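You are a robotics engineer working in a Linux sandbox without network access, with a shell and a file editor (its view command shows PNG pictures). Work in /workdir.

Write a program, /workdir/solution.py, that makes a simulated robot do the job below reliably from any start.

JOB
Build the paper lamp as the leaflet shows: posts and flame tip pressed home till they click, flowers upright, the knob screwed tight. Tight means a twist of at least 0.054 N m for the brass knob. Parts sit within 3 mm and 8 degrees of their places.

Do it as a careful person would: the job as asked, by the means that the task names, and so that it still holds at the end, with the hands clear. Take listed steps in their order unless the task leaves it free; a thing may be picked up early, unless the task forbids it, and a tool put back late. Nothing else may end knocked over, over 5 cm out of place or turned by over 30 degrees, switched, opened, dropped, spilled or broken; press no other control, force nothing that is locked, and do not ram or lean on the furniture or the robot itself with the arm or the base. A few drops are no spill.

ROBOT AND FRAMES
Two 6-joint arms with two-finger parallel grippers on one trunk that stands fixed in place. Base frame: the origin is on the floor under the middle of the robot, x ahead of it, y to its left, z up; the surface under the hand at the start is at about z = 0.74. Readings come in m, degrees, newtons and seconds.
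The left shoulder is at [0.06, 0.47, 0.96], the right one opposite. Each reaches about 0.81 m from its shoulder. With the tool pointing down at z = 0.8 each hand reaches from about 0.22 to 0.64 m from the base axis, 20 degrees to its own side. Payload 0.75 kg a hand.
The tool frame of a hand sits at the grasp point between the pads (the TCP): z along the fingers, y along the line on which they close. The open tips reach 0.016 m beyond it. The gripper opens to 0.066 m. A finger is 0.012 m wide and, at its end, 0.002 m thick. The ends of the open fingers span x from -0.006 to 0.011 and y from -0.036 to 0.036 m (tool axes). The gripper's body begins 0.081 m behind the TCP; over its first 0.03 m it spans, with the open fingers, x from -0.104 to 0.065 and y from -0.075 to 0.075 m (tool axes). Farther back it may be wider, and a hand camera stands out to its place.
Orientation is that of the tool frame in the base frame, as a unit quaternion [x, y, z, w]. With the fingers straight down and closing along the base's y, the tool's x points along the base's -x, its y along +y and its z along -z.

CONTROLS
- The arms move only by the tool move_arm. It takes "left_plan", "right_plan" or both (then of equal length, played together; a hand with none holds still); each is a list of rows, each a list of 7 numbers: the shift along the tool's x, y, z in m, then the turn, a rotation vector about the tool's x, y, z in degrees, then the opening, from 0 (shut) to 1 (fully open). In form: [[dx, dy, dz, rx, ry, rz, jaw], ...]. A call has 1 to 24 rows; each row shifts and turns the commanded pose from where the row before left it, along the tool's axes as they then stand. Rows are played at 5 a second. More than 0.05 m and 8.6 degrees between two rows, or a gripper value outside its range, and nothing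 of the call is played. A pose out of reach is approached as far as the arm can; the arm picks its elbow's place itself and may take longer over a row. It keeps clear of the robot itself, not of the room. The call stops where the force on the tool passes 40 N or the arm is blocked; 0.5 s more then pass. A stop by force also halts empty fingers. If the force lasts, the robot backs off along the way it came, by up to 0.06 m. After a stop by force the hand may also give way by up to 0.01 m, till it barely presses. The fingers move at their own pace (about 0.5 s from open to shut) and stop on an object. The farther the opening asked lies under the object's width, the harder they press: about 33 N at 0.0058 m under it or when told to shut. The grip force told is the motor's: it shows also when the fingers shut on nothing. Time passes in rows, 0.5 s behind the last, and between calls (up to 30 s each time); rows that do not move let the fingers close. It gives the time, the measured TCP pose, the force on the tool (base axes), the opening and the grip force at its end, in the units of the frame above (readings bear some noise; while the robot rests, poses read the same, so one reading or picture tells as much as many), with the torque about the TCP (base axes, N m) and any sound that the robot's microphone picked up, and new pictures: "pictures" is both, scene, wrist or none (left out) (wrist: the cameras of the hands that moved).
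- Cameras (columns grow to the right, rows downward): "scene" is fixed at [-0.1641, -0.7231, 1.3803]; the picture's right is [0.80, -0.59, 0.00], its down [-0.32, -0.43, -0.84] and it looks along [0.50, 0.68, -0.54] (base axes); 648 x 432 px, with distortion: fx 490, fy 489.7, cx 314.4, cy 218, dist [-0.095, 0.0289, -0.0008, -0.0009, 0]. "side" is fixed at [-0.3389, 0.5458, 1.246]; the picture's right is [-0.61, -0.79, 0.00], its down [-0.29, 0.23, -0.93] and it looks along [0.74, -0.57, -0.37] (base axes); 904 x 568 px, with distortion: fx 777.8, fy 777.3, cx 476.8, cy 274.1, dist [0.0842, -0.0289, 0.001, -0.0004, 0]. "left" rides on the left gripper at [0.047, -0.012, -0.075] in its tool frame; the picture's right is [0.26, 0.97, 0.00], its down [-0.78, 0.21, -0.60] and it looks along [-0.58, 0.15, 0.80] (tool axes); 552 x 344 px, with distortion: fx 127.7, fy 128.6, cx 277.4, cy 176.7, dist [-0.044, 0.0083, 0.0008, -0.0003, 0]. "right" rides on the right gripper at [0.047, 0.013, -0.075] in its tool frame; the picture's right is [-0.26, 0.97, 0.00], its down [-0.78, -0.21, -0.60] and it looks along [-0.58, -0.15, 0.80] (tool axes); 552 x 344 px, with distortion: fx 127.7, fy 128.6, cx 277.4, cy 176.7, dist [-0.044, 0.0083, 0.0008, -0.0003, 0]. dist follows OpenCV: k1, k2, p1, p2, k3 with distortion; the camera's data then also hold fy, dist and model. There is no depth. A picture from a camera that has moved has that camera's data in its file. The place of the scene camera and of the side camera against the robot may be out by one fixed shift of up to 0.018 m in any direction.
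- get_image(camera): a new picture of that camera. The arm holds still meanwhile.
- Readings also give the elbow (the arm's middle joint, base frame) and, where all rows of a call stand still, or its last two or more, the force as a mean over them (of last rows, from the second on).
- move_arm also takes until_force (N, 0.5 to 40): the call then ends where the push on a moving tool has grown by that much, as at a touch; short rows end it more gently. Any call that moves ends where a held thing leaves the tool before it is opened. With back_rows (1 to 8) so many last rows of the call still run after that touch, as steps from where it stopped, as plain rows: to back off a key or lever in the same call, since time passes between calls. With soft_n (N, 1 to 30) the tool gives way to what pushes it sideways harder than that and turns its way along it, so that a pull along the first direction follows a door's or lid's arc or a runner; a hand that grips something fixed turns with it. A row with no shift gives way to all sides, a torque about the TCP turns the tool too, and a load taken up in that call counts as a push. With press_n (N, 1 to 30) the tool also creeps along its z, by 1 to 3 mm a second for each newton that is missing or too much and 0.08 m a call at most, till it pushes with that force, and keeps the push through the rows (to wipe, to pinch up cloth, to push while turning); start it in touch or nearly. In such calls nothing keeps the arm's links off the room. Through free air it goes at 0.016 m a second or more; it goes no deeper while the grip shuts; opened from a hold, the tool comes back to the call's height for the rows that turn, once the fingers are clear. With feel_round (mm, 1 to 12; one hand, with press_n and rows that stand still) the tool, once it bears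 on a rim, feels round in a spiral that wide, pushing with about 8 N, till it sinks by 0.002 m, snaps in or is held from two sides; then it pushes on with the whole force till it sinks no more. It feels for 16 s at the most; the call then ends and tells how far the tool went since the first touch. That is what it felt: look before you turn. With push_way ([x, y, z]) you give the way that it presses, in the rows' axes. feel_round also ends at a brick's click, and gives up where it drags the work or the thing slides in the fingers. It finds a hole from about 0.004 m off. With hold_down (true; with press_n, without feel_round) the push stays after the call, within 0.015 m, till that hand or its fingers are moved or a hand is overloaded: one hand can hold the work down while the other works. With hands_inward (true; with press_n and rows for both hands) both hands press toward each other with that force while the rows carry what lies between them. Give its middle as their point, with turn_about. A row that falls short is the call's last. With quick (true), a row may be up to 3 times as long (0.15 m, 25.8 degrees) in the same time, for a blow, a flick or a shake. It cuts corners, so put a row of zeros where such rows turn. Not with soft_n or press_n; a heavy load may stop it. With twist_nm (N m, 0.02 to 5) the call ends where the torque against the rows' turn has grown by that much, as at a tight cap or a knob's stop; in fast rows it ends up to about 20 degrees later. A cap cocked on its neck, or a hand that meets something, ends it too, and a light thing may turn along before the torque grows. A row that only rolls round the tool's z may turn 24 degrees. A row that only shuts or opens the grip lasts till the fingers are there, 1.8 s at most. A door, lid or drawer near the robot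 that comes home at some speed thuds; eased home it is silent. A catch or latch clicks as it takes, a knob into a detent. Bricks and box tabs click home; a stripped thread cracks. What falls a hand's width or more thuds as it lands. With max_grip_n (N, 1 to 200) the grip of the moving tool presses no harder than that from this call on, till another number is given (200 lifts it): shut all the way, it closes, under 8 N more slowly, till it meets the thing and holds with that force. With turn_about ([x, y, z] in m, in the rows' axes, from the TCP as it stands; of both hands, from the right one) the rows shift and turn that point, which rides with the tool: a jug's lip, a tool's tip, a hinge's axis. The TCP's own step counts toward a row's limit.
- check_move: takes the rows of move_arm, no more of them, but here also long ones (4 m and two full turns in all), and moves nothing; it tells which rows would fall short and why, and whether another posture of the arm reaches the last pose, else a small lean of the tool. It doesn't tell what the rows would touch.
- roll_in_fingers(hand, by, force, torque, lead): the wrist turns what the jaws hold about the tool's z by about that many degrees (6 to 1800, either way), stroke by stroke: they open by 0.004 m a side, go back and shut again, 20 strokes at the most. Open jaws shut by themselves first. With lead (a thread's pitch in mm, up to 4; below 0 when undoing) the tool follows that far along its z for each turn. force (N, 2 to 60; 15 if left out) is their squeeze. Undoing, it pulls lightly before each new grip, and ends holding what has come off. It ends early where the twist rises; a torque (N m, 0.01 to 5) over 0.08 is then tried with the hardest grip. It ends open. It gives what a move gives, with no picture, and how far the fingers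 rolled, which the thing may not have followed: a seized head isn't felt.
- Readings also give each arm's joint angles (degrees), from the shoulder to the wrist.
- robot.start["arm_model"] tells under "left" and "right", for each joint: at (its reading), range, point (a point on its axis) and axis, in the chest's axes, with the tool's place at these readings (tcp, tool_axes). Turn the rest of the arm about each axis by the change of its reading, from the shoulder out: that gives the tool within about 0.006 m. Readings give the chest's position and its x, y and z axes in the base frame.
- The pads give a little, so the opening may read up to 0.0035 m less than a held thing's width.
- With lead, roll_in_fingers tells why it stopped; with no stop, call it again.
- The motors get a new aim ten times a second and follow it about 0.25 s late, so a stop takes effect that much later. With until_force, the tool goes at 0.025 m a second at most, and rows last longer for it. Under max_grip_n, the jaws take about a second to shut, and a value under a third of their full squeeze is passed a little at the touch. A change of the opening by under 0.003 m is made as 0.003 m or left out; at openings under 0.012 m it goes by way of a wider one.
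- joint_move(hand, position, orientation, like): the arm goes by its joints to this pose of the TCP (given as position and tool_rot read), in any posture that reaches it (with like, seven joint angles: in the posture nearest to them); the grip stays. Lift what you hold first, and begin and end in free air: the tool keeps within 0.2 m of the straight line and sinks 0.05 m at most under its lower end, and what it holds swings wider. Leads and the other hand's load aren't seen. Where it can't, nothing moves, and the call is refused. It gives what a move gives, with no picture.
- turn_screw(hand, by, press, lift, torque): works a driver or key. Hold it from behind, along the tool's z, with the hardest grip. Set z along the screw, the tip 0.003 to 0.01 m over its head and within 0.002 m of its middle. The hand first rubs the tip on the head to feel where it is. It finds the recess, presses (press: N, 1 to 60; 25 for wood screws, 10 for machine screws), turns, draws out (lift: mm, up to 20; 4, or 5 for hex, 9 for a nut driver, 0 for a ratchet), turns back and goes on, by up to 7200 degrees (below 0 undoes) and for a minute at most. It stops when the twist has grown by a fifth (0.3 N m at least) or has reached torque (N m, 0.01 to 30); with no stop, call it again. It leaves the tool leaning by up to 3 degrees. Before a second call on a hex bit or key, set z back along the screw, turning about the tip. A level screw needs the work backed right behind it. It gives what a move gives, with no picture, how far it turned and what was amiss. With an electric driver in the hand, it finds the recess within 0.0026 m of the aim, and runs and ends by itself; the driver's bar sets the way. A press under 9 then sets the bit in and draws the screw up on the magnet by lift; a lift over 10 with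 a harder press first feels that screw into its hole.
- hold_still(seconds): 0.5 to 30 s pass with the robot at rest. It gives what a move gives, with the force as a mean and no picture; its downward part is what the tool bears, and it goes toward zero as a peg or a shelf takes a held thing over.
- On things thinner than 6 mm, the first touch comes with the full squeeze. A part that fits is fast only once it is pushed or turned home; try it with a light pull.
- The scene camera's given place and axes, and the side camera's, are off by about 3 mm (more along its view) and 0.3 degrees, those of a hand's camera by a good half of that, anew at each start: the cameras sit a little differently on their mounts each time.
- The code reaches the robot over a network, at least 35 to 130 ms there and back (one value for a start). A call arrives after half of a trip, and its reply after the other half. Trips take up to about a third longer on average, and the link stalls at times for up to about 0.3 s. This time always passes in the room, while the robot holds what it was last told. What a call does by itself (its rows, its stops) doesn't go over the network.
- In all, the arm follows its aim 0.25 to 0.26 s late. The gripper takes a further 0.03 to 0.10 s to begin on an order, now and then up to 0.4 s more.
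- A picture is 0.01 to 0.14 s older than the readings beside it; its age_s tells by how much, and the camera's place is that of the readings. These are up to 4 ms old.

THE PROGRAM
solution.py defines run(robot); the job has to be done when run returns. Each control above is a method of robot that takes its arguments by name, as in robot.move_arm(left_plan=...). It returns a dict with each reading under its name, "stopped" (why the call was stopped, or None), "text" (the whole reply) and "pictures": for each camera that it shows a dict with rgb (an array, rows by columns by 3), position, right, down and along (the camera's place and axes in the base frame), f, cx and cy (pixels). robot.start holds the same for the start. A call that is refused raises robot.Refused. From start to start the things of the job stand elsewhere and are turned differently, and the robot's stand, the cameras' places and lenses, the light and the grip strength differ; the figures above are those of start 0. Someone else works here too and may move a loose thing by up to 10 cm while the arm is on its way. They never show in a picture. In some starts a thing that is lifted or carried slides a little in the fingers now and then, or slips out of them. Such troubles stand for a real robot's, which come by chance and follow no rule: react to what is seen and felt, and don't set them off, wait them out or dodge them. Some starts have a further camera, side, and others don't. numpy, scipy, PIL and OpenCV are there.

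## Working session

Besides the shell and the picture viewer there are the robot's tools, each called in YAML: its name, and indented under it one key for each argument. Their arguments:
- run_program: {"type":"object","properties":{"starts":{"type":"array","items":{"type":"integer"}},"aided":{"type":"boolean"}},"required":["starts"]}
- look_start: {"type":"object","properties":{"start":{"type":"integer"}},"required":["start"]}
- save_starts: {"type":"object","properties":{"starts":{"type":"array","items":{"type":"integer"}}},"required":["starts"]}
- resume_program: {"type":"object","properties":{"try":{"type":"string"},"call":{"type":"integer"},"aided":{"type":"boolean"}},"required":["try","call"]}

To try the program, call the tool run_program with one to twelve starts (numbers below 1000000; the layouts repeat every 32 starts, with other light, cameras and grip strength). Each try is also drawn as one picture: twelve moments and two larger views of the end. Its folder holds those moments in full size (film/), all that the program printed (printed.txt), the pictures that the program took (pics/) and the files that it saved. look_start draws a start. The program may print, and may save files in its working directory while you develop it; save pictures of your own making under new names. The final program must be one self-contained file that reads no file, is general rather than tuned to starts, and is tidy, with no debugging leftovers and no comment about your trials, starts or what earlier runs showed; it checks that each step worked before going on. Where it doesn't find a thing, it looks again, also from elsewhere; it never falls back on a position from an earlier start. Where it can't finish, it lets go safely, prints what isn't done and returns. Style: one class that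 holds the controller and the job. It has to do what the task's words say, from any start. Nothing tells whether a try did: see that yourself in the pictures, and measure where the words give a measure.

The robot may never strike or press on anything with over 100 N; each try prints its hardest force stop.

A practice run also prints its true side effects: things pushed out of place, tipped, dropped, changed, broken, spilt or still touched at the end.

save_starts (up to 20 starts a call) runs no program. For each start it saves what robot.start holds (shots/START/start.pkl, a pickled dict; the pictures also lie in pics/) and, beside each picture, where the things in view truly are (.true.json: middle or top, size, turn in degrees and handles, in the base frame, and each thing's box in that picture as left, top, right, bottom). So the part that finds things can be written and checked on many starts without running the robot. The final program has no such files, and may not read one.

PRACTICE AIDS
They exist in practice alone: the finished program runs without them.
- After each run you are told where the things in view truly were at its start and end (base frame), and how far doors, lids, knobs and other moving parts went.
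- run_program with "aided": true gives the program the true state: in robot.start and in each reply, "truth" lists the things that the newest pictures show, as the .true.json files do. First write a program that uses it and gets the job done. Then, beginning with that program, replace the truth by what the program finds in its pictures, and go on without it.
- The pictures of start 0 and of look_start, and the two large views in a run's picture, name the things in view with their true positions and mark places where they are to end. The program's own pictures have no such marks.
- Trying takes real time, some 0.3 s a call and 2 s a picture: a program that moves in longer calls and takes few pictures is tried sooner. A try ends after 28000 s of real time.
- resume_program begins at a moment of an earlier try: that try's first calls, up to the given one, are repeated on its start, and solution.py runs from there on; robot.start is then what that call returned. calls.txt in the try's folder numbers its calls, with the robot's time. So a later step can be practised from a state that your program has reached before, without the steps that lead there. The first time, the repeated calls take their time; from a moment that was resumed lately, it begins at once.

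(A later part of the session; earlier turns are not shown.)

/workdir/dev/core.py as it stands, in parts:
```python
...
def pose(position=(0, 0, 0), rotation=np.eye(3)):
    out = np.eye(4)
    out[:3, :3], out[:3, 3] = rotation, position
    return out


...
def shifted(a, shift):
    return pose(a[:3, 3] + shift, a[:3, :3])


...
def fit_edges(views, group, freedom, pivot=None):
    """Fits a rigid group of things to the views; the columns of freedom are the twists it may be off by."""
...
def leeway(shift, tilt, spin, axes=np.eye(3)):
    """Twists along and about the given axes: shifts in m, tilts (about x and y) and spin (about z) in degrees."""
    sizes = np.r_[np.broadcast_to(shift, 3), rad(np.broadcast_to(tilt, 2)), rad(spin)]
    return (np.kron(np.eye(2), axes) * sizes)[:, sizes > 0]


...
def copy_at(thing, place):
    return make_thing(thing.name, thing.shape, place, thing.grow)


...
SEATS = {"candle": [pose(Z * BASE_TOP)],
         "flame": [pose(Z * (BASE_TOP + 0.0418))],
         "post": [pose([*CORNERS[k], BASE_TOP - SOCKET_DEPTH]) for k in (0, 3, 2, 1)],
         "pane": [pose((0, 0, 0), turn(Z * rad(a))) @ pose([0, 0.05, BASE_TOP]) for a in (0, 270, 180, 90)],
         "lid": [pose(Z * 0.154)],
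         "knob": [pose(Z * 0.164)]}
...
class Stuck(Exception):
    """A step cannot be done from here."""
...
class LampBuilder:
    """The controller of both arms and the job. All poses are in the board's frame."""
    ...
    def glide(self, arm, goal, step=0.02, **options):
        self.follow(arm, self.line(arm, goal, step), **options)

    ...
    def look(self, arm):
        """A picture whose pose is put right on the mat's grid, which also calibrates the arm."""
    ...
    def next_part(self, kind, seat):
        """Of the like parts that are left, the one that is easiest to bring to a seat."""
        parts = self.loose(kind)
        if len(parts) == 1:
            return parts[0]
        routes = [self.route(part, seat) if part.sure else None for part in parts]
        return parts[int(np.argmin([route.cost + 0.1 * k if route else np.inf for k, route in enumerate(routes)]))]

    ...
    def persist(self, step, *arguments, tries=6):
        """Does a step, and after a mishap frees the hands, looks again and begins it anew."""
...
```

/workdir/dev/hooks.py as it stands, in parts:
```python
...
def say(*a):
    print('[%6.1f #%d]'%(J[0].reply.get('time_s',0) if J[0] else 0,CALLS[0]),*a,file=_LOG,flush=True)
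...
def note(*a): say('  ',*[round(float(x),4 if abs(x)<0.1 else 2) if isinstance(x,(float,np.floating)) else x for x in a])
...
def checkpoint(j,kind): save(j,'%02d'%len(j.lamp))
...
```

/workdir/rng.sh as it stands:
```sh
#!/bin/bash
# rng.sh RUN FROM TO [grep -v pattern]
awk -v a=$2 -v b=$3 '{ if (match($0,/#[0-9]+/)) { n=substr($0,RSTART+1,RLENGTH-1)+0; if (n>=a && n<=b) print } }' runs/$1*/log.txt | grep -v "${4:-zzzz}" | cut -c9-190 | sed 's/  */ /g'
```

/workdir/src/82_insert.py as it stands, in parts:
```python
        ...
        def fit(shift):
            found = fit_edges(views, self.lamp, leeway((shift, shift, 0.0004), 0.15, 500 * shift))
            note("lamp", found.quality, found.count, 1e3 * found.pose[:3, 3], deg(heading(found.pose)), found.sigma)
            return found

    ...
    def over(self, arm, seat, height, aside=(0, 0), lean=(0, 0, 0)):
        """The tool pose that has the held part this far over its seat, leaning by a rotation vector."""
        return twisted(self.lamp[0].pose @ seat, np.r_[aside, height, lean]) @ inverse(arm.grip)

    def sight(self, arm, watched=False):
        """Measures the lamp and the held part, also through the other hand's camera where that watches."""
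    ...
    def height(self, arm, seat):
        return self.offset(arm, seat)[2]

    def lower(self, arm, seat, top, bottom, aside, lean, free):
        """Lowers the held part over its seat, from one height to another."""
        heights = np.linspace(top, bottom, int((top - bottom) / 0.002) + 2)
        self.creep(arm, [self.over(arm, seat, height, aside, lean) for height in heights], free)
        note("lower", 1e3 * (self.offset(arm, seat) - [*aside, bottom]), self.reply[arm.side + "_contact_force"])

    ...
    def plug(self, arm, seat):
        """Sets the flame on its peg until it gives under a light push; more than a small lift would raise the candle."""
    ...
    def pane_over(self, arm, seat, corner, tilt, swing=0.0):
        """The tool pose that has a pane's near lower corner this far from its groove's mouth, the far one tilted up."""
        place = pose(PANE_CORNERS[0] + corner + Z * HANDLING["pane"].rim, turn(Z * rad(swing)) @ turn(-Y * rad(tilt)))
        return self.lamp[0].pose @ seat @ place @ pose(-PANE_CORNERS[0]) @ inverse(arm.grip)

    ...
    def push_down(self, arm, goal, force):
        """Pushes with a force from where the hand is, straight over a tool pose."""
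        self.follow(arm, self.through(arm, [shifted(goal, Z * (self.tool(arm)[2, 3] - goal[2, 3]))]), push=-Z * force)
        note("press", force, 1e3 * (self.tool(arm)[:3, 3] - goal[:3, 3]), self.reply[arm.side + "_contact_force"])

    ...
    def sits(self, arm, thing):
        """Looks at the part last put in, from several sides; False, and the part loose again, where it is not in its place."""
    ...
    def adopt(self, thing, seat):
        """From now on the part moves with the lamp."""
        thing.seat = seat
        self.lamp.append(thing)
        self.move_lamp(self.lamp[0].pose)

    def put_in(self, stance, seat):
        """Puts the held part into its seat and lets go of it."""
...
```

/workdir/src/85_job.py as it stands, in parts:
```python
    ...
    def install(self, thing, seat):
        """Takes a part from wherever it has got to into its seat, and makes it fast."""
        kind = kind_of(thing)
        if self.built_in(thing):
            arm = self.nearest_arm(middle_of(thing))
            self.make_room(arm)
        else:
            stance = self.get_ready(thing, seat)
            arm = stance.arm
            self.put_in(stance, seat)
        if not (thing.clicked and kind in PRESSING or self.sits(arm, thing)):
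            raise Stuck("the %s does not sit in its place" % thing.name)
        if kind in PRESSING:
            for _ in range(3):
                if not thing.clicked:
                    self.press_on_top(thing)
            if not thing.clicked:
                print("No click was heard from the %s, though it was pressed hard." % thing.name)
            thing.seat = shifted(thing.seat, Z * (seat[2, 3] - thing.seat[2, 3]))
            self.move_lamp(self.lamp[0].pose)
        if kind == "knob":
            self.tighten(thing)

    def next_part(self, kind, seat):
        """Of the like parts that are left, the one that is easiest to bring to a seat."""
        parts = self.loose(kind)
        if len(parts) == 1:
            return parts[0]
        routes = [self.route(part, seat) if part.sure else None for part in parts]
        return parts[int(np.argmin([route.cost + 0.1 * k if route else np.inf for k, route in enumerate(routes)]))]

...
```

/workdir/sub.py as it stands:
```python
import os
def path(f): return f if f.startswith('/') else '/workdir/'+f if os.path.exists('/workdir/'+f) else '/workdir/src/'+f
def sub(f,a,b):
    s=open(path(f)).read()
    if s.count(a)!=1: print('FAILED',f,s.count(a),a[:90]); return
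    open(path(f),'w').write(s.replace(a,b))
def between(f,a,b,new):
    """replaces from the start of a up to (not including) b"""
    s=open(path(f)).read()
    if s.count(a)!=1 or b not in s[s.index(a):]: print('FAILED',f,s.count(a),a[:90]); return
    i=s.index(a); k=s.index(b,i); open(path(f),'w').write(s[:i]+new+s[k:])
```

```bash
cd /workdir && cat > /tmp/p.py <<'EOF'
from sub import *
between('82_insert.py','    def plug(','    def pane_over(','''    def plug(self, arm, seat):
        """Sets the flame on its peg: there it gives under a light push, or else takes the candle along when lifted."""
        way, upright = arm.way, np.zeros(3)
        self.lower(arm, seat, way.rim + 0.009, way.rim + 0.005, (0, 0), upright, True)
        for attempt in range(8):
            self.sight(arm)
            aside = self.random.normal(size=2) * min(attempt, 3) * 0.0003
            self.lower(arm, seat, way.rim + 0.004, way.rim - 0.002, aside, upright, False)
            heights = [self.height(arm, seat)]
            for force in (4, 7, 9):
                self.push_down(arm, self.over(arm, seat, 0, aside), force)
                heights.append(self.height(arm, seat))
                if heights[-1] < way.inside or min(max(heights), way.rim) - heights[-1] > 0.0009 or arm.held.clicked:
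                    return
            for lift in (0.001, 0.002, 0.003):
                if self.height(arm, seat) < heights[-1] + 0.002:
                    self.glide(arm, self.over(arm, seat, heights[-1] + 0.001 + lift), 0.002, free=False)
            if self.candle_hangs(arm) or arm.held.clicked:
                return self.set_back(arm, seat)
        arm.awry = True
        raise Stuck("the flame does not find its peg")

    def candle_hangs(self, arm):
        """Whether the candle is seen to stand higher than its place."""
        candle, view = self.lamp[-1], self.look(arm)
        fits = [fit_edges([view], [copy_at(candle, shifted(candle.pose, Z * lift))], leeway((0.001, 0.001, 0.0015), 2, 0),
                          arm.held.pose[:3, 3]) for lift in (0, 0.004, 0.008)]
        note("hangs", 1e3 * self.height(arm, SEATS["flame"][0]), *[(round(fit.quality, 2), round(float(1e3 * (fit.pose[2, 3] - candle.pose[2, 3])), 1)) for fit in fits])
        return max(fits, key=lambda fit: fit.quality).pose[2, 3] - candle.pose[2, 3] > 0.0015

    def set_back(self, arm, seat):
        """Lowers the flame, with the candle hanging on it, until the candle is in its ring again."""
        self.glide(arm, self.over(arm, seat, arm.way.rest), 0.002, free=False)
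        for _ in range(12):
            if not self.candle_hangs(arm):
                return
            top = self.height(arm, seat) + 0.003
            self.lower(arm, seat, top, top - 0.007, self.random.normal(size=2) * 0.0006, np.zeros(3), False)
            self.push_down(arm, self.over(arm, seat, 0), 2)
        raise Stuck("the candle does not go back into its ring")

''')
EOF
PYTHONPATH=/workdir python3 /tmp/p.py && python3 build.py full; ./rng.sh 034_start36 0 1000 | grep "righted" ; for r in 40 42 46 9; do ./rng.sh 034_start$r 0 1000 | grep "righted" | cut -c1-40 | tr '\n' ' '; echo; done; cat build.py
```

```text
#61] righted [-0.41 -0.67 0.91] [9.3, 8.9, -4.8]
#279] righted [ 0.01 -0.30 6.28] [5.6, 1.5, -2.7]
#326] righted [ 0.22 1.01 7.29] [14.3, 8.5, -5.3]
#371] righted [ 0.75 1.07 6.98] [15.4, 4.6, -5.1]
#423] righted [ 0.11 0.04 6.84] [7.6, 8.8, -6.6]
#61] righted [ 0.79 0.93 -0.33] [8.2, 8. #163] righted [-0.26 -0.14 6.58] [8.0, 7 #200] righted [-0.25 -0.66 3.83] [11.0,  #239] righted [ 0.46 -0.14 4.78] [15.6,  #285] righted [-0.33 -0.31 4.54] [5.6, 9 
#62] righted [ 0.61 0.27 0.79] [14.0, 11 #199] righted [ 1.25 0.33 7.89] [7.0, 3. #244] righted [ 1.05 0.25 5.40] [14.8, 6 #289] righted [ 1.28 0.73 6.55] [11.2, 2 #332] righted [ 0.28 0.32 5.96] [6.0, 10 
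#74] righted [ 0.47 0.67 0.25] [8.3, -13 #157] righted [ 1.30 0.17 6.28] [4.6, 11 #211] righted [ 0.47 -0.59 5.75] [15.0,  #256] righted [-0.00 -0.94 4.04] [11.2,  #305] righted [ 0.67 0.66 6.10] [5.1, 16 
#64] righted [-0.36 0.16 0.28] [18.6, -1 #247] righted [-0.60 0.15 5.11] [6.9, 12 #307] righted [-0.60 -0.09 3.23] [10.3,  #349] righted [-1.10 -1.90 3.69] [15.0,  #395] righted [-0.62 -0.18 3.82] [6.4, 1 
import glob,sys
src=''.join(open(f).read() for f in sorted(glob.glob('/workdir/src/*.py')))
open('/workdir/dev/core.py','w').write(src)
if len(sys.argv)>1 and sys.argv[1]=='final': open('/workdir/solution.py','w').write(src)
elif len(sys.argv)>1: open('/workdir/solution.py','w').write(src+'\n\n'+open('/workdir/dev/hooks.py').read()+'\n\n'+open(f'/workdir/dev/{sys.argv[1]}.py').read())
compile(src,'core','exec')
```

```bash
cd /workdir && cat > dev/part.py <<'EOF'
RESUME='034_start36/state_02.pkl'; STOP=2
@guarded
def run(j):
    try:
        steps=[(k,s) for k,ss in SEATS.items() for s in ss]
        for n in range(len(j.lamp)-1,STOP):
            k,s=steps[n]
            if n==2: j.persist(j.prepare_site)
            j.persist(j.install,j.next_part(k,s),s); checkpoint(j,k)
        say('ALL DONE')
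    except Stuck as e: say('GAVE UP',e,traceback.format_exc()[-600:]); print('GAVE UP',e)
EOF
python3 build.py part
```

```text
(no output)
```

resume_program:
  try: "034_start36"
  call: 70

```text
start 36: the program ran to its end; ended at 168 s after 61 calls; force stops 0; side effects: none; picture: runs/035_start36/film.png
truly, at the start (base frame, m): battery candle middle [0.37, -0.089, 0.773], turned 82.0 degrees; paper pane middle [0.485, -0.015, 0.815], turned 0.0 degrees; paper pane middle [0.485, 0.033, 0.815], turned 0.0 degrees; paper pane middle [0.485, 0.081, 0.815], turned 0.0 degrees; paper pane middle [0.485, 0.129, 0.815], turned 0.0 degrees; lattice lid middle [0.443, -0.585, 0.758], turned 73.0 degrees; flame tip middle [0.294, 0.135, 0.749], turned 146.0 degrees; grooved post middle [0.345, -0.339, 0.766], turned -150.0 degrees; grooved post middle [0.393, -0.339, 0.766], turned -150.0 degrees; grooved post middle [0.441, -0.339, 0.766], turned -150.0 degrees; grooved post middle [0.489, -0.339, 0.766], turned -150.0 degrees; brass knob middle [0.305, 0.177, 0.752], turned 45.0 degrees; grey craft board middle [0.435, -0.15, 0.758], turned -90.0 degrees; lamp base middle [0.47, -0.15, 0.762], turned -90.0 degrees; calculator clear button middle [0.591, 0.041, 0.756], slid to -0.0 (shut 0.0, open 0.002); lamp leaflet middle [0.669, -0.397, 0.873], turned -91.0 degrees
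truly, at the end (base frame, m): battery candle middle [0.471, -0.15, 0.795], turned 81.0 degrees; paper pane middle [0.485, -0.015, 0.815], turned 0.0 degrees; paper pane middle [0.485, 0.033, 0.815], turned 0.0 degrees; paper pane middle [0.485, 0.081, 0.815], turned 0.0 degrees; paper pane middle [0.485, 0.129, 0.815], turned 0.0 degrees; lattice lid middle [0.443, -0.585, 0.758], turned 73.0 degrees; flame tip middle [0.471, -0.15, 0.829], turned 70.0 degrees; grooved post middle [0.345, -0.339, 0.766], turned -153.0 degrees; grooved post middle [0.393, -0.339, 0.766], turned -153.0 degrees; grooved post middle [0.441, -0.339, 0.766], turned -153.0 degrees; grooved post middle [0.489, -0.339, 0.766], turned -153.0 degrees; brass knob middle [0.305, 0.177, 0.752], turned 45.0 degrees; lamp base middle [0.47, -0.15, 0.762], turned -90.0 degrees; grey craft board middle [0.435, -0.15, 0.758], turned -90.0 degrees; calculator plus button middle [0.591, -0.04, 0.756], slid to -0.0 (shut 0.0, open 0.002); calculator equals button middle [0.591, -0.013, 0.756], slid to -0.0 (shut 0.0, open 0.002)
truly, parts that move: calculator clear button slides from 0 (shut) to 2 (open) mm: -0 at the start, -0 to -0 on the way, -0 at the end; right pencil drawer slides from 0 (shut) to 300 (open) mm: 0 at the start, 0 to 0 on the way, 0 at the end; calculator plus button slides from 0 (shut) to 2 (open) mm: -0 at the start, -0 to -0 on the way, -0 at the end; spares drawer slides from 0 (shut) to 95 (open) mm: 0 at the start, 0 to 0 on the way, 0 at the end; wind-up radio mode switch slides from 0 (shut) to 16 (open) mm: 0 at the start, 0 to 0 on the way, 0 at the end; calculator zero button slides from 0 (shut) to 2 (open) mm: -0 at the start, -0 to -0 on the way, -0 at the end; calculator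 equals button slides from 0 (shut) to 2 (open) mm: -0 at the start, -0 to -0 on the way, -0 at the end; left pencil drawer slides from 0 (shut) to 300 (open) mm: 0 at the start, 0 to 0 on the way, 0 at the end
```

```bash
cd /workdir && ./rng.sh 035_start36 120 140 "look\|lamp"; cat > dev/hang.py <<'EOF'
RESUME='034_start36/state_02.pkl'; STOP=2
_plug=LampBuilder.plug
def plug(s,arm,seat):
    _plug(s,arm,seat); h=s.height(arm,seat); say('engaged',h, s.candle_hangs(arm))
    for lift in (0.001,0.002,0.003):
        if s.height(arm,seat)<h+0.002: s.glide(arm,s.over(arm,seat,h+0.001+lift),0.002,free=False)
    say('lifted',s.candle_hangs(arm)); s.set_back(arm,seat); say('back')
    for aside in ((0.002,0.002),(-0.002,0.001)):
        s.glide(arm,s.over(arm,seat,s.height(arm,seat)+0.010),0.002,free=False)
        s.glide(arm,s.over(arm,seat,s.height(arm,seat),aside),0.002,free=False)
        say('lifted',s.candle_hangs(arm)); s.set_back(arm,seat); say('back')
LampBuilder.plug=plug
EOF
sed -n '2,$p' dev/part.py >> dev/hang.py; python3 build.py hang
```

```text
#120] lower [-0.07 -0.71 -1.29] [-1.3, 1.0, 2.2]
#121] grip 0.95 0.95 [-0.14 0.04 0.07]
#123] lower [ 0.34 -0.30 1.39] [-0.9, -0.2, 5.4]
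#124] press 4 [ 0.20 -0.45 6.67] [-6.1, -9.6, 7.2]
#125] press 10 [ 0.82 0.06 4.74] [-1.5, -0.9, 14.4]
#126] press 13 [ 0.67 0.05 2.03] [-5.8, -7.9, 15.6]
#127] !! move_arm None ['heard: snap']
#127] press 16 [ 0.90 -0.09 -0.00] [2.7, 5.7, 18.6]
#131] SAVED 03 131
#131] ALL DONE
```

resume_program:
  try: "034_start36"
  call: 70

```text
start 36: the simulator could not run this start; take another
```

```bash
cd /workdir && ./rng.sh 036_start36 120 240 "look\|lamp"
```

```text
#124] grip 1.0 1.0 [-0.10 0.03 -0.51]
#126] lower [ 0.96 0.17 -0.20] [0.2, 0.4, 3.7]
#127] grip 0.93 0.93 [-0.13 0.06 -0.44]
#129] lower [ 0.81 2.54 2.65] [0.7, 2.1, 5.2]
#130] press 4 [-0.41 1.91 9.06] [6.8, 10.9, -1.4]
#131] press 7 [ 0.08 1.91 8.96] [-6.5, -6.9, 11.7]
#132] press 9 [ 0.08 1.74 8.87] [-5.1, -5.2, 13.5]
#134] hangs 12.25 (0.84, 0.1) (0.79, 0.6) (0.67, 6.7)
#135] grip 0.88 0.88 [-0.13 0.08 -0.46]
#137] lower [ 0.74 -0.07 0.40] [-3.6, -2.7, 6.8]
#138] press 4 [ 0.53 -0.01 6.63] [2.3, 3.4, 0.6]
#139] hangs 6.63 (0.86, 0.0) (0.72, 0.7) (0.73, 6.9)
#139] engaged 0.0066305782597307905 False
#142] hangs 10.19 (0.85, 2.7) (0.82, 3.7) (0.77, 5.0)
#142] lifted True
#144] hangs 6.64 (0.83, -0.0) (0.77, 0.5) (0.75, 7.1)
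#144] back
#148] hangs 13.52 (0.79, 5.5) (0.89, 6.1) (0.8, 7.8)
#148] lifted True
#150] hangs 6.71 (0.83, -0.0) (0.72, 0.7) (0.74, 7.2)
#150] back
#154] hangs 15.35 (0.56, 4.3) (0.78, 7.4) (0.83, 7.8)
#154] lifted True
#157] hangs 11.39 (0.5, 3.3) (0.67, 4.7) (0.64, 8.2)
#159] lower [ 0.66 0.32 4.83] [-1.6, -2.1, 8.1]
#160] press 2 [ 0.42 -0.04 12.07] [-4.8, -6.7, 4.5]
#161] hangs 12.17 (0.52, 2.6) (0.58, 4.8) (0.53, 5.6)
#163] lower [ 1.12 -0.93 3.65] [1.2, 1.6, 6.6]
#164] press 2 [ 1.48 -0.30 11.67] [2.6, 2.4, 1.2]
#165] hangs 11.95 (0.45, 2.4) (0.51, 4.0) (0.5, 5.7)
#167] lower [ 1.99 -0.86 4.23] [1.1, -0.5, 7.5]
#168] press 2 [ 1.40 -0.60 11.82] [-0.7, 0.0, 2.1]
#169] hangs 11.91 (0.41, 0.5) (0.45, 3.7) (0.5, 5.3)
#171] lower [ 1.20 -0.79 3.82] [-0.1, -0.4, 7.0]
#172] press 2 [ 0.47 -0.11 12.22] [7.4, 10.0, -4.5]
#173] hangs 12.17 (0.45, 0.3) (0.46, 4.0) (0.35, 10.5)
#175] lower [ 0.46 0.20 3.96] [-2.8, -5.7, 7.9]
#176] press 2 [ 0.94 -0.25 11.94] [-2.9, -5.0, 4.3]
#177] hangs 11.92 (0.48, 0.4) (0.45, 3.3) (0.35, 11.5)
#177] back
#178] press 10 [ 1.96 -0.73 10.52] [-1.3, -4.3, 12.4]
#179] press 13 [ 3.93 -0.90 9.93] [5.0, 3.7, 15.4]
#187] misfit flame 0.35 49 [ 0.47 -2.16 5.72] [-3.92 12.35 0.25] [ 0.17 0.14 0.17 0.28 0.31]
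#190] misfit flame 0.5 64 [ 6.71 -0.63 8.29] [ 9.65 13.21 0.16] [ 0.17 0.28 0.26 0.33 0.27]
#193] misfit flame 0.44 40 [ 0.08 -0.24 -0.87] [ 0.04 0.07 -0.00] [ 0.30 0.74 0.14 0.96 0.75]
#193] TROUBLE the flame does not sit in its place
#201] confirm flame 0.31 0.17 [-6.54 -1.05 1.63]
#225] sighting flame 0.67 0.56 [-161.02 326.05 758.95]
#231] confirm flame 0.68 0.62 [-0.70 0.98 -0.23]
#231] TROUBLE the flame is out of reach
#231] TROUBLE the flame is out of reach
#231] TROUBLE the flame is out of reach
#231] TROUBLE the flame is out of reach
#231] TROUBLE the flame is out of reach
#231] GAVE UP the flame is out of reach Traceback (most recent call last):
```

```bash
cd /workdir && cat > /tmp/p.py <<'EOF'
from sub import *
sub('82_insert.py','''                return self.set_back(arm, seat)
''','''                return self.glide(arm, self.over(arm, seat, way.rest), 0.002, free=False)
''')
between('82_insert.py','    def set_back(','    def pane_over(','')
sub('85_job.py','''            self.put_in(stance, seat)
''','''            self.put_in(stance, seat)
        if kind == "flame":
            self.secure_candle(arm)
''')
sub('85_job.py','''    def next_part(''','''    def secure_candle(self, arm):
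        """Puts the candle back into its ring where plugging the flame on has dislodged it."""
        flame = self.lamp.pop()
        candle = self.lamp[-1]
        if not self.sits(arm, candle):
            flame.pose = None
            self.persist(self.install, candle, SEATS["candle"][0])
        self.adopt(flame, flame.seat)

    def next_part(''')
EOF
PYTHONPATH=/workdir python3 /tmp/p.py; cat > dev/hang.py <<'EOF'
RESUME='034_start36/state_02.pkl'; STOP=2
_plug=LampBuilder.plug; ONCE=[1]
def plug(s,arm,seat):
    _plug(s,arm,seat); h=s.height(arm,seat); say('engaged',h, s.candle_hangs(arm))
    for aside in ((-0.003,0.002),)*(ONCE.pop() if ONCE else 0):
        s.glide(arm,s.over(arm,seat,s.height(arm,seat)+0.011),0.002,free=False)
        s.glide(arm,s.over(arm,seat,s.height(arm,seat),aside),0.002,free=False)
        say('lifted',s.candle_hangs(arm)); s.glide(arm,s.over(arm,seat,arm.way.rest,aside),0.002,free=False)
LampBuilder.plug=plug
EOF
sed -n '2,$p' dev/part.py >> dev/hang.py; python3 build.py hang
```

```text
(no output)
```

resume_program:
  try: "034_start36"
  call: 70

```text
start 36: the program ran to its end; ended at 342 s after 237 calls; force stops 0; side effects: none; picture: runs/037_start36/film.png
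truly, at the start (base frame, m): battery candle middle [0.37, -0.089, 0.773], turned 82.0 degrees; paper pane middle [0.485, -0.015, 0.815], turned 0.0 degrees; paper pane middle [0.485, 0.033, 0.815], turned 0.0 degrees; paper pane middle [0.485, 0.081, 0.815], turned 0.0 degrees; paper pane middle [0.485, 0.129, 0.815], turned 0.0 degrees; lattice lid middle [0.443, -0.585, 0.758], turned 73.0 degrees; flame tip middle [0.294, 0.135, 0.749], turned 146.0 degrees; grooved post middle [0.345, -0.339, 0.766], turned -150.0 degrees; grooved post middle [0.393, -0.339, 0.766], turned -150.0 degrees; grooved post middle [0.441, -0.339, 0.766], turned -150.0 degrees; grooved post middle [0.489, -0.339, 0.766], turned -150.0 degrees; brass knob middle [0.305, 0.177, 0.752], turned 45.0 degrees; grey craft board middle [0.435, -0.15, 0.758], turned -90.0 degrees; lamp base middle [0.47, -0.15, 0.762], turned -90.0 degrees; calculator clear button middle [0.591, 0.041, 0.756], slid to -0.0 (shut 0.0, open 0.002); lamp leaflet middle [0.669, -0.397, 0.873], turned -91.0 degrees
truly, at the end (base frame, m): battery candle middle [0.47, -0.15, 0.795], turned 174.0 degrees; paper pane middle [0.485, -0.015, 0.815], turned 0.0 degrees; paper pane middle [0.485, 0.033, 0.815], turned 0.0 degrees; paper pane middle [0.485, 0.081, 0.815], turned 0.0 degrees; paper pane middle [0.485, 0.129, 0.815], turned 0.0 degrees; lattice lid middle [0.443, -0.585, 0.758], turned 73.0 degrees; flame tip middle [0.468, -0.152, 0.831], turned 166.0 degrees; grooved post middle [0.345, -0.339, 0.766], turned -153.0 degrees; grooved post middle [0.393, -0.339, 0.766], turned -153.0 degrees; grooved post middle [0.441, -0.339, 0.766], turned -153.0 degrees; grooved post middle [0.489, -0.339, 0.766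], turned -153.0 degrees; brass knob middle [0.305, 0.177, 0.752], turned 45.0 degrees; lamp base middle [0.47, -0.15, 0.762], turned -90.0 degrees; grey craft board middle [0.435, -0.15, 0.758], turned -90.0 degrees; calculator plus button middle [0.591, -0.04, 0.756], slid to -0.0 (shut 0.0, open 0.002); calculator minus button middle [0.616, -0.04, 0.756], slid to -0.0 (shut 0.0, open 0.002)
truly, parts that move: calculator clear button slides from 0 (shut) to 2 (open) mm: -0 at the start, -0 to -0 on the way, -0 at the end; calculator plus button slides from 0 (shut) to 2 (open) mm: -0 at the start, -0 to -0 on the way, -0 at the end; calculator equals button slides from 0 (shut) to 2 (open) mm: -0 at the start, -0 to -0 on the way, -0 at the end; wind-up radio crank turns from 0 (shut) to 360 (open) degrees: -0 at the start, -0 to -0 on the way, -0 at the end; wind-up radio mode switch slides from 0 (shut) to 16 (open) mm: 0 at the start, 0 to 0 on the way, 0 at the end; left pencil drawer slides from 0 (shut) to 300 (open) mm: 0 at the start, 0 to 0 on the way, 0 at the end; calculator zero button slides from 0 (shut) to 2 (open) mm: -0 at the start, -0 to -0 on the way, -0 at the end; calculator minus button slides from 0 (shut) to 2 (open) mm: -0 at the start, -0 to -0 on the way, -0 at the end
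Trouble: the flame does not sit in its place.
No click was heard from the flame, though it was pressed hard.
```

```bash
cd /workdir && ./rng.sh 037_start36 120 340 "look\|lamp"
```

```text
#124] grip 1.0 1.0 [-0.06 0.02 -0.31]
#126] lower [ 0.60 -0.13 -0.17] [1.2, 2.6, 3.9]
#127] grip 0.91 0.91 [-0.06 0.02 -0.32]
#129] lower [ 0.85 1.67 2.06] [1.1, 3.1, 5.6]
#130] press 4 [-0.22 1.43 8.62] [5.6, 9.2, -1.9]
#131] press 7 [-0.05 1.23 8.29] [2.4, 6.2, 11.3]
#132] press 9 [-0.14 1.24 8.30] [-6.7, -5.1, 13.2]
#134] hangs 12.36 (0.68, 3.6) (0.75, 5.3) (0.76, 6.6)
#136] hangs 8.42 (0.73, 1.3) (0.64, 2.3) (0.59, 7.3)
#136] engaged 0.008381292139727381 False
#140] hangs 17.0 (0.59, 1.7) (0.82, 8.4) (0.86, 8.7)
#140] lifted True
#143] press 10 [ 3.44 -1.92 10.65] [9.1, 9.4, 3.8]
#151] misfit candle 0.96 237 [-0.17 -0.72 -0.59] [-0.42 -0.21 0.00] [ 0.18 0.18 0.07 0.27 0.26]
#155] misfit flame 0.89 116 [-0.31 -0.57 6.39] [ -7.60 -10.95 -1.89] [ 0.06 0.08 0.15 0.15 0.12]
#158] misfit flame 0.95 128 [-0.23 -0.92 5.92] [ -7.71 -11.92 -2.04] [ 0.06 0.14 0.13 0.19 0.09]
#161] misfit flame 0.96 129 [-0.15 -0.74 5.86] [ -6.02 -11.96 -1.65] [ 0.04 0.10 0.09 0.21 0.09]
#161] TROUBLE the flame does not sit in its place
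#161] route flame 0.71 right right 50.0 50.0
#164] take flame 1.0 67 [-0.26 0.10 -0.05]
#167] gripped 0.0163 32.6 [ 0.45 0.25 -1.24]
#169] grip 0.88 0.88 [ 0.05 -0.04 0.28]
#174] grip 0.96 0.96 [ 0.03 -0.14 0.26]
#176] lower [ 0.36 -0.72 -0.88] [0.7, 2.2, 3.7]
#177] grip 0.89 0.89 [ 0.02 -0.13 0.24]
#179] lower [ 0.87 -0.59 5.19] [-1.7, -0.2, 9.9]
#180] press 4 [-0.49 -0.01 11.34] [-6.3, -7.7, 6.6]
#181] press 7 [-0.66 0.32 10.23] [-8.4, -9.7, 12.3]
#182] press 9 [ 0.09 0.36 10.12] [-8.2, -6.3, 14.1]
#184] hangs 15.51 (0.36, 1.1) (0.51, 6.6) (0.47, 8.1)
#186] hangs 10.93 (0.5, 3.1) (0.57, 3.9) (0.54, 7.8)
#186] engaged 0.010935472105396027 True
#187] press 10 [ 1.41 0.74 10.90] [4.4, 7.1, 3.1]
#188] press 13 [ 1.23 -0.57 9.98] [-2.4, -1.9, 14.9]
#189] press 16 [ 0.61 -0.06 9.67] [-3.8, -3.2, 20.0]
#190] press 19 [-1.71 1.92 8.14] [-6.8, -4.5, 22.7]
#191] press 22 [-2.54 3.84 7.14] [-6.3, -1.3, 27.3]
#199] misfit candle 0.8 297 [ 7.75 -5.24 6.75] [-13.64 -19.21 -0.35] [ 0.07 0.07 0.10 0.05 0.05]
#204] misfit candle 0.81 301 [ 7.46 -4.12 6.55] [-11.79 -19.01 -0.55] [ 0.04 0.08 0.07 0.07 0.05]
#207] misfit candle 0.87 321 [ 7.52 -3.99 6.64] [-11.99 -19.26 -0.56] [ 0.04 0.10 0.11 0.06 0.05]
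#207] route candle 0.54 right right 30.0 30.0
#211] take candle 0.8 174 [ 0.31 -0.24 -0.10]
#217] gripped 0.0363 33.0 [ 0.87 0.98 0.74]
#219] grip 0.62 0.74 [-0.67 -0.24 -0.25]
#222] grip 0.67 0.74 [-0.72 -0.24 0.02]
#224] lower [-0.44 0.27 -1.31] [-0.9, -0.3, 3.5]
#225] grip 0.76 0.76 [-0.76 -0.32 -0.01]
#227] lower [ 0.72 0.21 1.42] [2.6, 2.0, 3.8]
#228] slide [ 0.20 0.13 2.82] [-7.2, -7.6, 1.3]
#230] righted [ 0.50 -0.47 1.80] [9.4, 10.9, -5.7]
#231] grip 0.47 0.74 SLID [-2.91 -0.24 0.58]
#232] in [-1.00 0.42 0.83]
#239] misfit candle 0.72 258 [ 0.74 0.05 -0.69] [-0.18 -0.44 -0.00] [ 0.15 0.13 0.06 0.23 0.24]
#243] misfit flame 0.89 96 [ 0.21 0.00 4.54] [10.53 -5.53 0.88] [ 0.07 0.12 0.13 0.20 0.11]
#246] misfit flame 0.76 97 [-0.20 -0.42 3.85] [-0.64 -0.97 -0.00] [ 0.21 0.59 0.12 0.76 0.44]
#250] take flame 0.71 29 [ 0.13 -0.06 0.06]
#253] gripped 0.0136 32.9 [-0.30 -0.73 -1.71]
#254] press 4 [ 0.34 -0.49 -0.03] [-9.2, -7.2, 3.4]
#255] press 7 [ 0.33 -0.50 -0.14] [-3.6, -3.6, 7.8]
#256] press 10 [ 0.54 -0.42 -0.35] [6.6, 4.7, 16.2]
#257] press 13 [ 0.44 -0.41 -0.35] [1.0, 0.2, 18.0]
#258] press 16 [ 0.54 -0.71 -0.45] [3.9, 2.8, 20.7]
#259] press 19 [ 0.13 -1.00 -1.34] [9.5, 5.7, 26.0]
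#260] press 22 [ 0.16 -0.97 -1.32] [-1.6, -1.2, 23.7]
#261] press 25 [ 0.16 -0.87 -1.22] [0.5, -0.7, 28.2]
#262] press 28 [ 0.03 -0.90 -1.34] [-7.5, -6.3, 28.1]
#263] press 31 [-0.05 -1.01 -1.34] [-4.6, -3.8, 30.8]
#270] take flame 0.68 20 [-0.02 -0.04 -0.02]
#273] gripped 0.0115 33.2 [ 0.30 0.60 0.53]
#274] press 4 [ 0.54 -0.68 -0.41] [8.5, 5.9, -0.7]
#275] press 7 [ 0.56 -0.66 -0.58] [5.7, 3.2, 12.9]
#276] press 10 [ 0.63 -0.67 -0.69] [-1.9, -1.6, 15.3]
#277] press 13 [ 0.55 -0.76 -0.68] [2.3, 1.7, 18.4]
#278] press 16 [ 0.37 -1.07 -0.89] [-1.5, -1.4, 21.3]
#279] press 19 [ 0.35 -0.97 -0.90] [-8.6, -5.3, 21.4]
#280] press 22 [ 0.48 -1.16 -1.10] [-8.8, -5.9, 27.1]
#281] press 25 [ 0.68 -0.93 -1.25] [6.0, 4.3, 34.3]
#282] press 28 [ 0.59 -1.03 -1.25] [-7.4, -4.7, 31.9]
#283] press 31 [ 0.57 -1.05 -1.28] [-2.6, -1.2, 33.4]
#290] take flame 0.68 21 [-0.02 0.06 0.00]
#293] gripped 0.0115 33.4 [-0.69 -0.27 0.04]
#294] press 4 [-0.29 -0.10 0.07] [3.2, 3.2, -3.0]
#295] press 7 [-0.01 -0.31 -0.33] [-8.3, -5.8, 11.1]
#296] press 10 [ 0.32 -0.18 -0.50] [4.5, 2.8, 17.8]
#297] press 13 [-0.18 -0.66 -0.69] [6.3, 4.4, 19.4]
#298] press 16 [ 0.02 -0.48 -0.82] [-0.6, -1.0, 19.7]
#299] press 19 [-0.81 -0.83 -0.44] [9.7, 7.7, 13.7]
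#300] press 22 [ 0.02 -0.38 -0.90] [-8.8, -6.6, 25.4]
#301] press 25 [ 0.21 -0.38 -1.19] [-10.1, -6.1, 27.1]
#302] press 28 [ 0.36 -0.40 -1.42] [9.9, 6.3, 37.5]
#303] press 31 [ 0.27 -0.41 -1.42] [-4.2, -3.2, 32.7]
#307] SAVED 03 307
#307] ALL DONE
```

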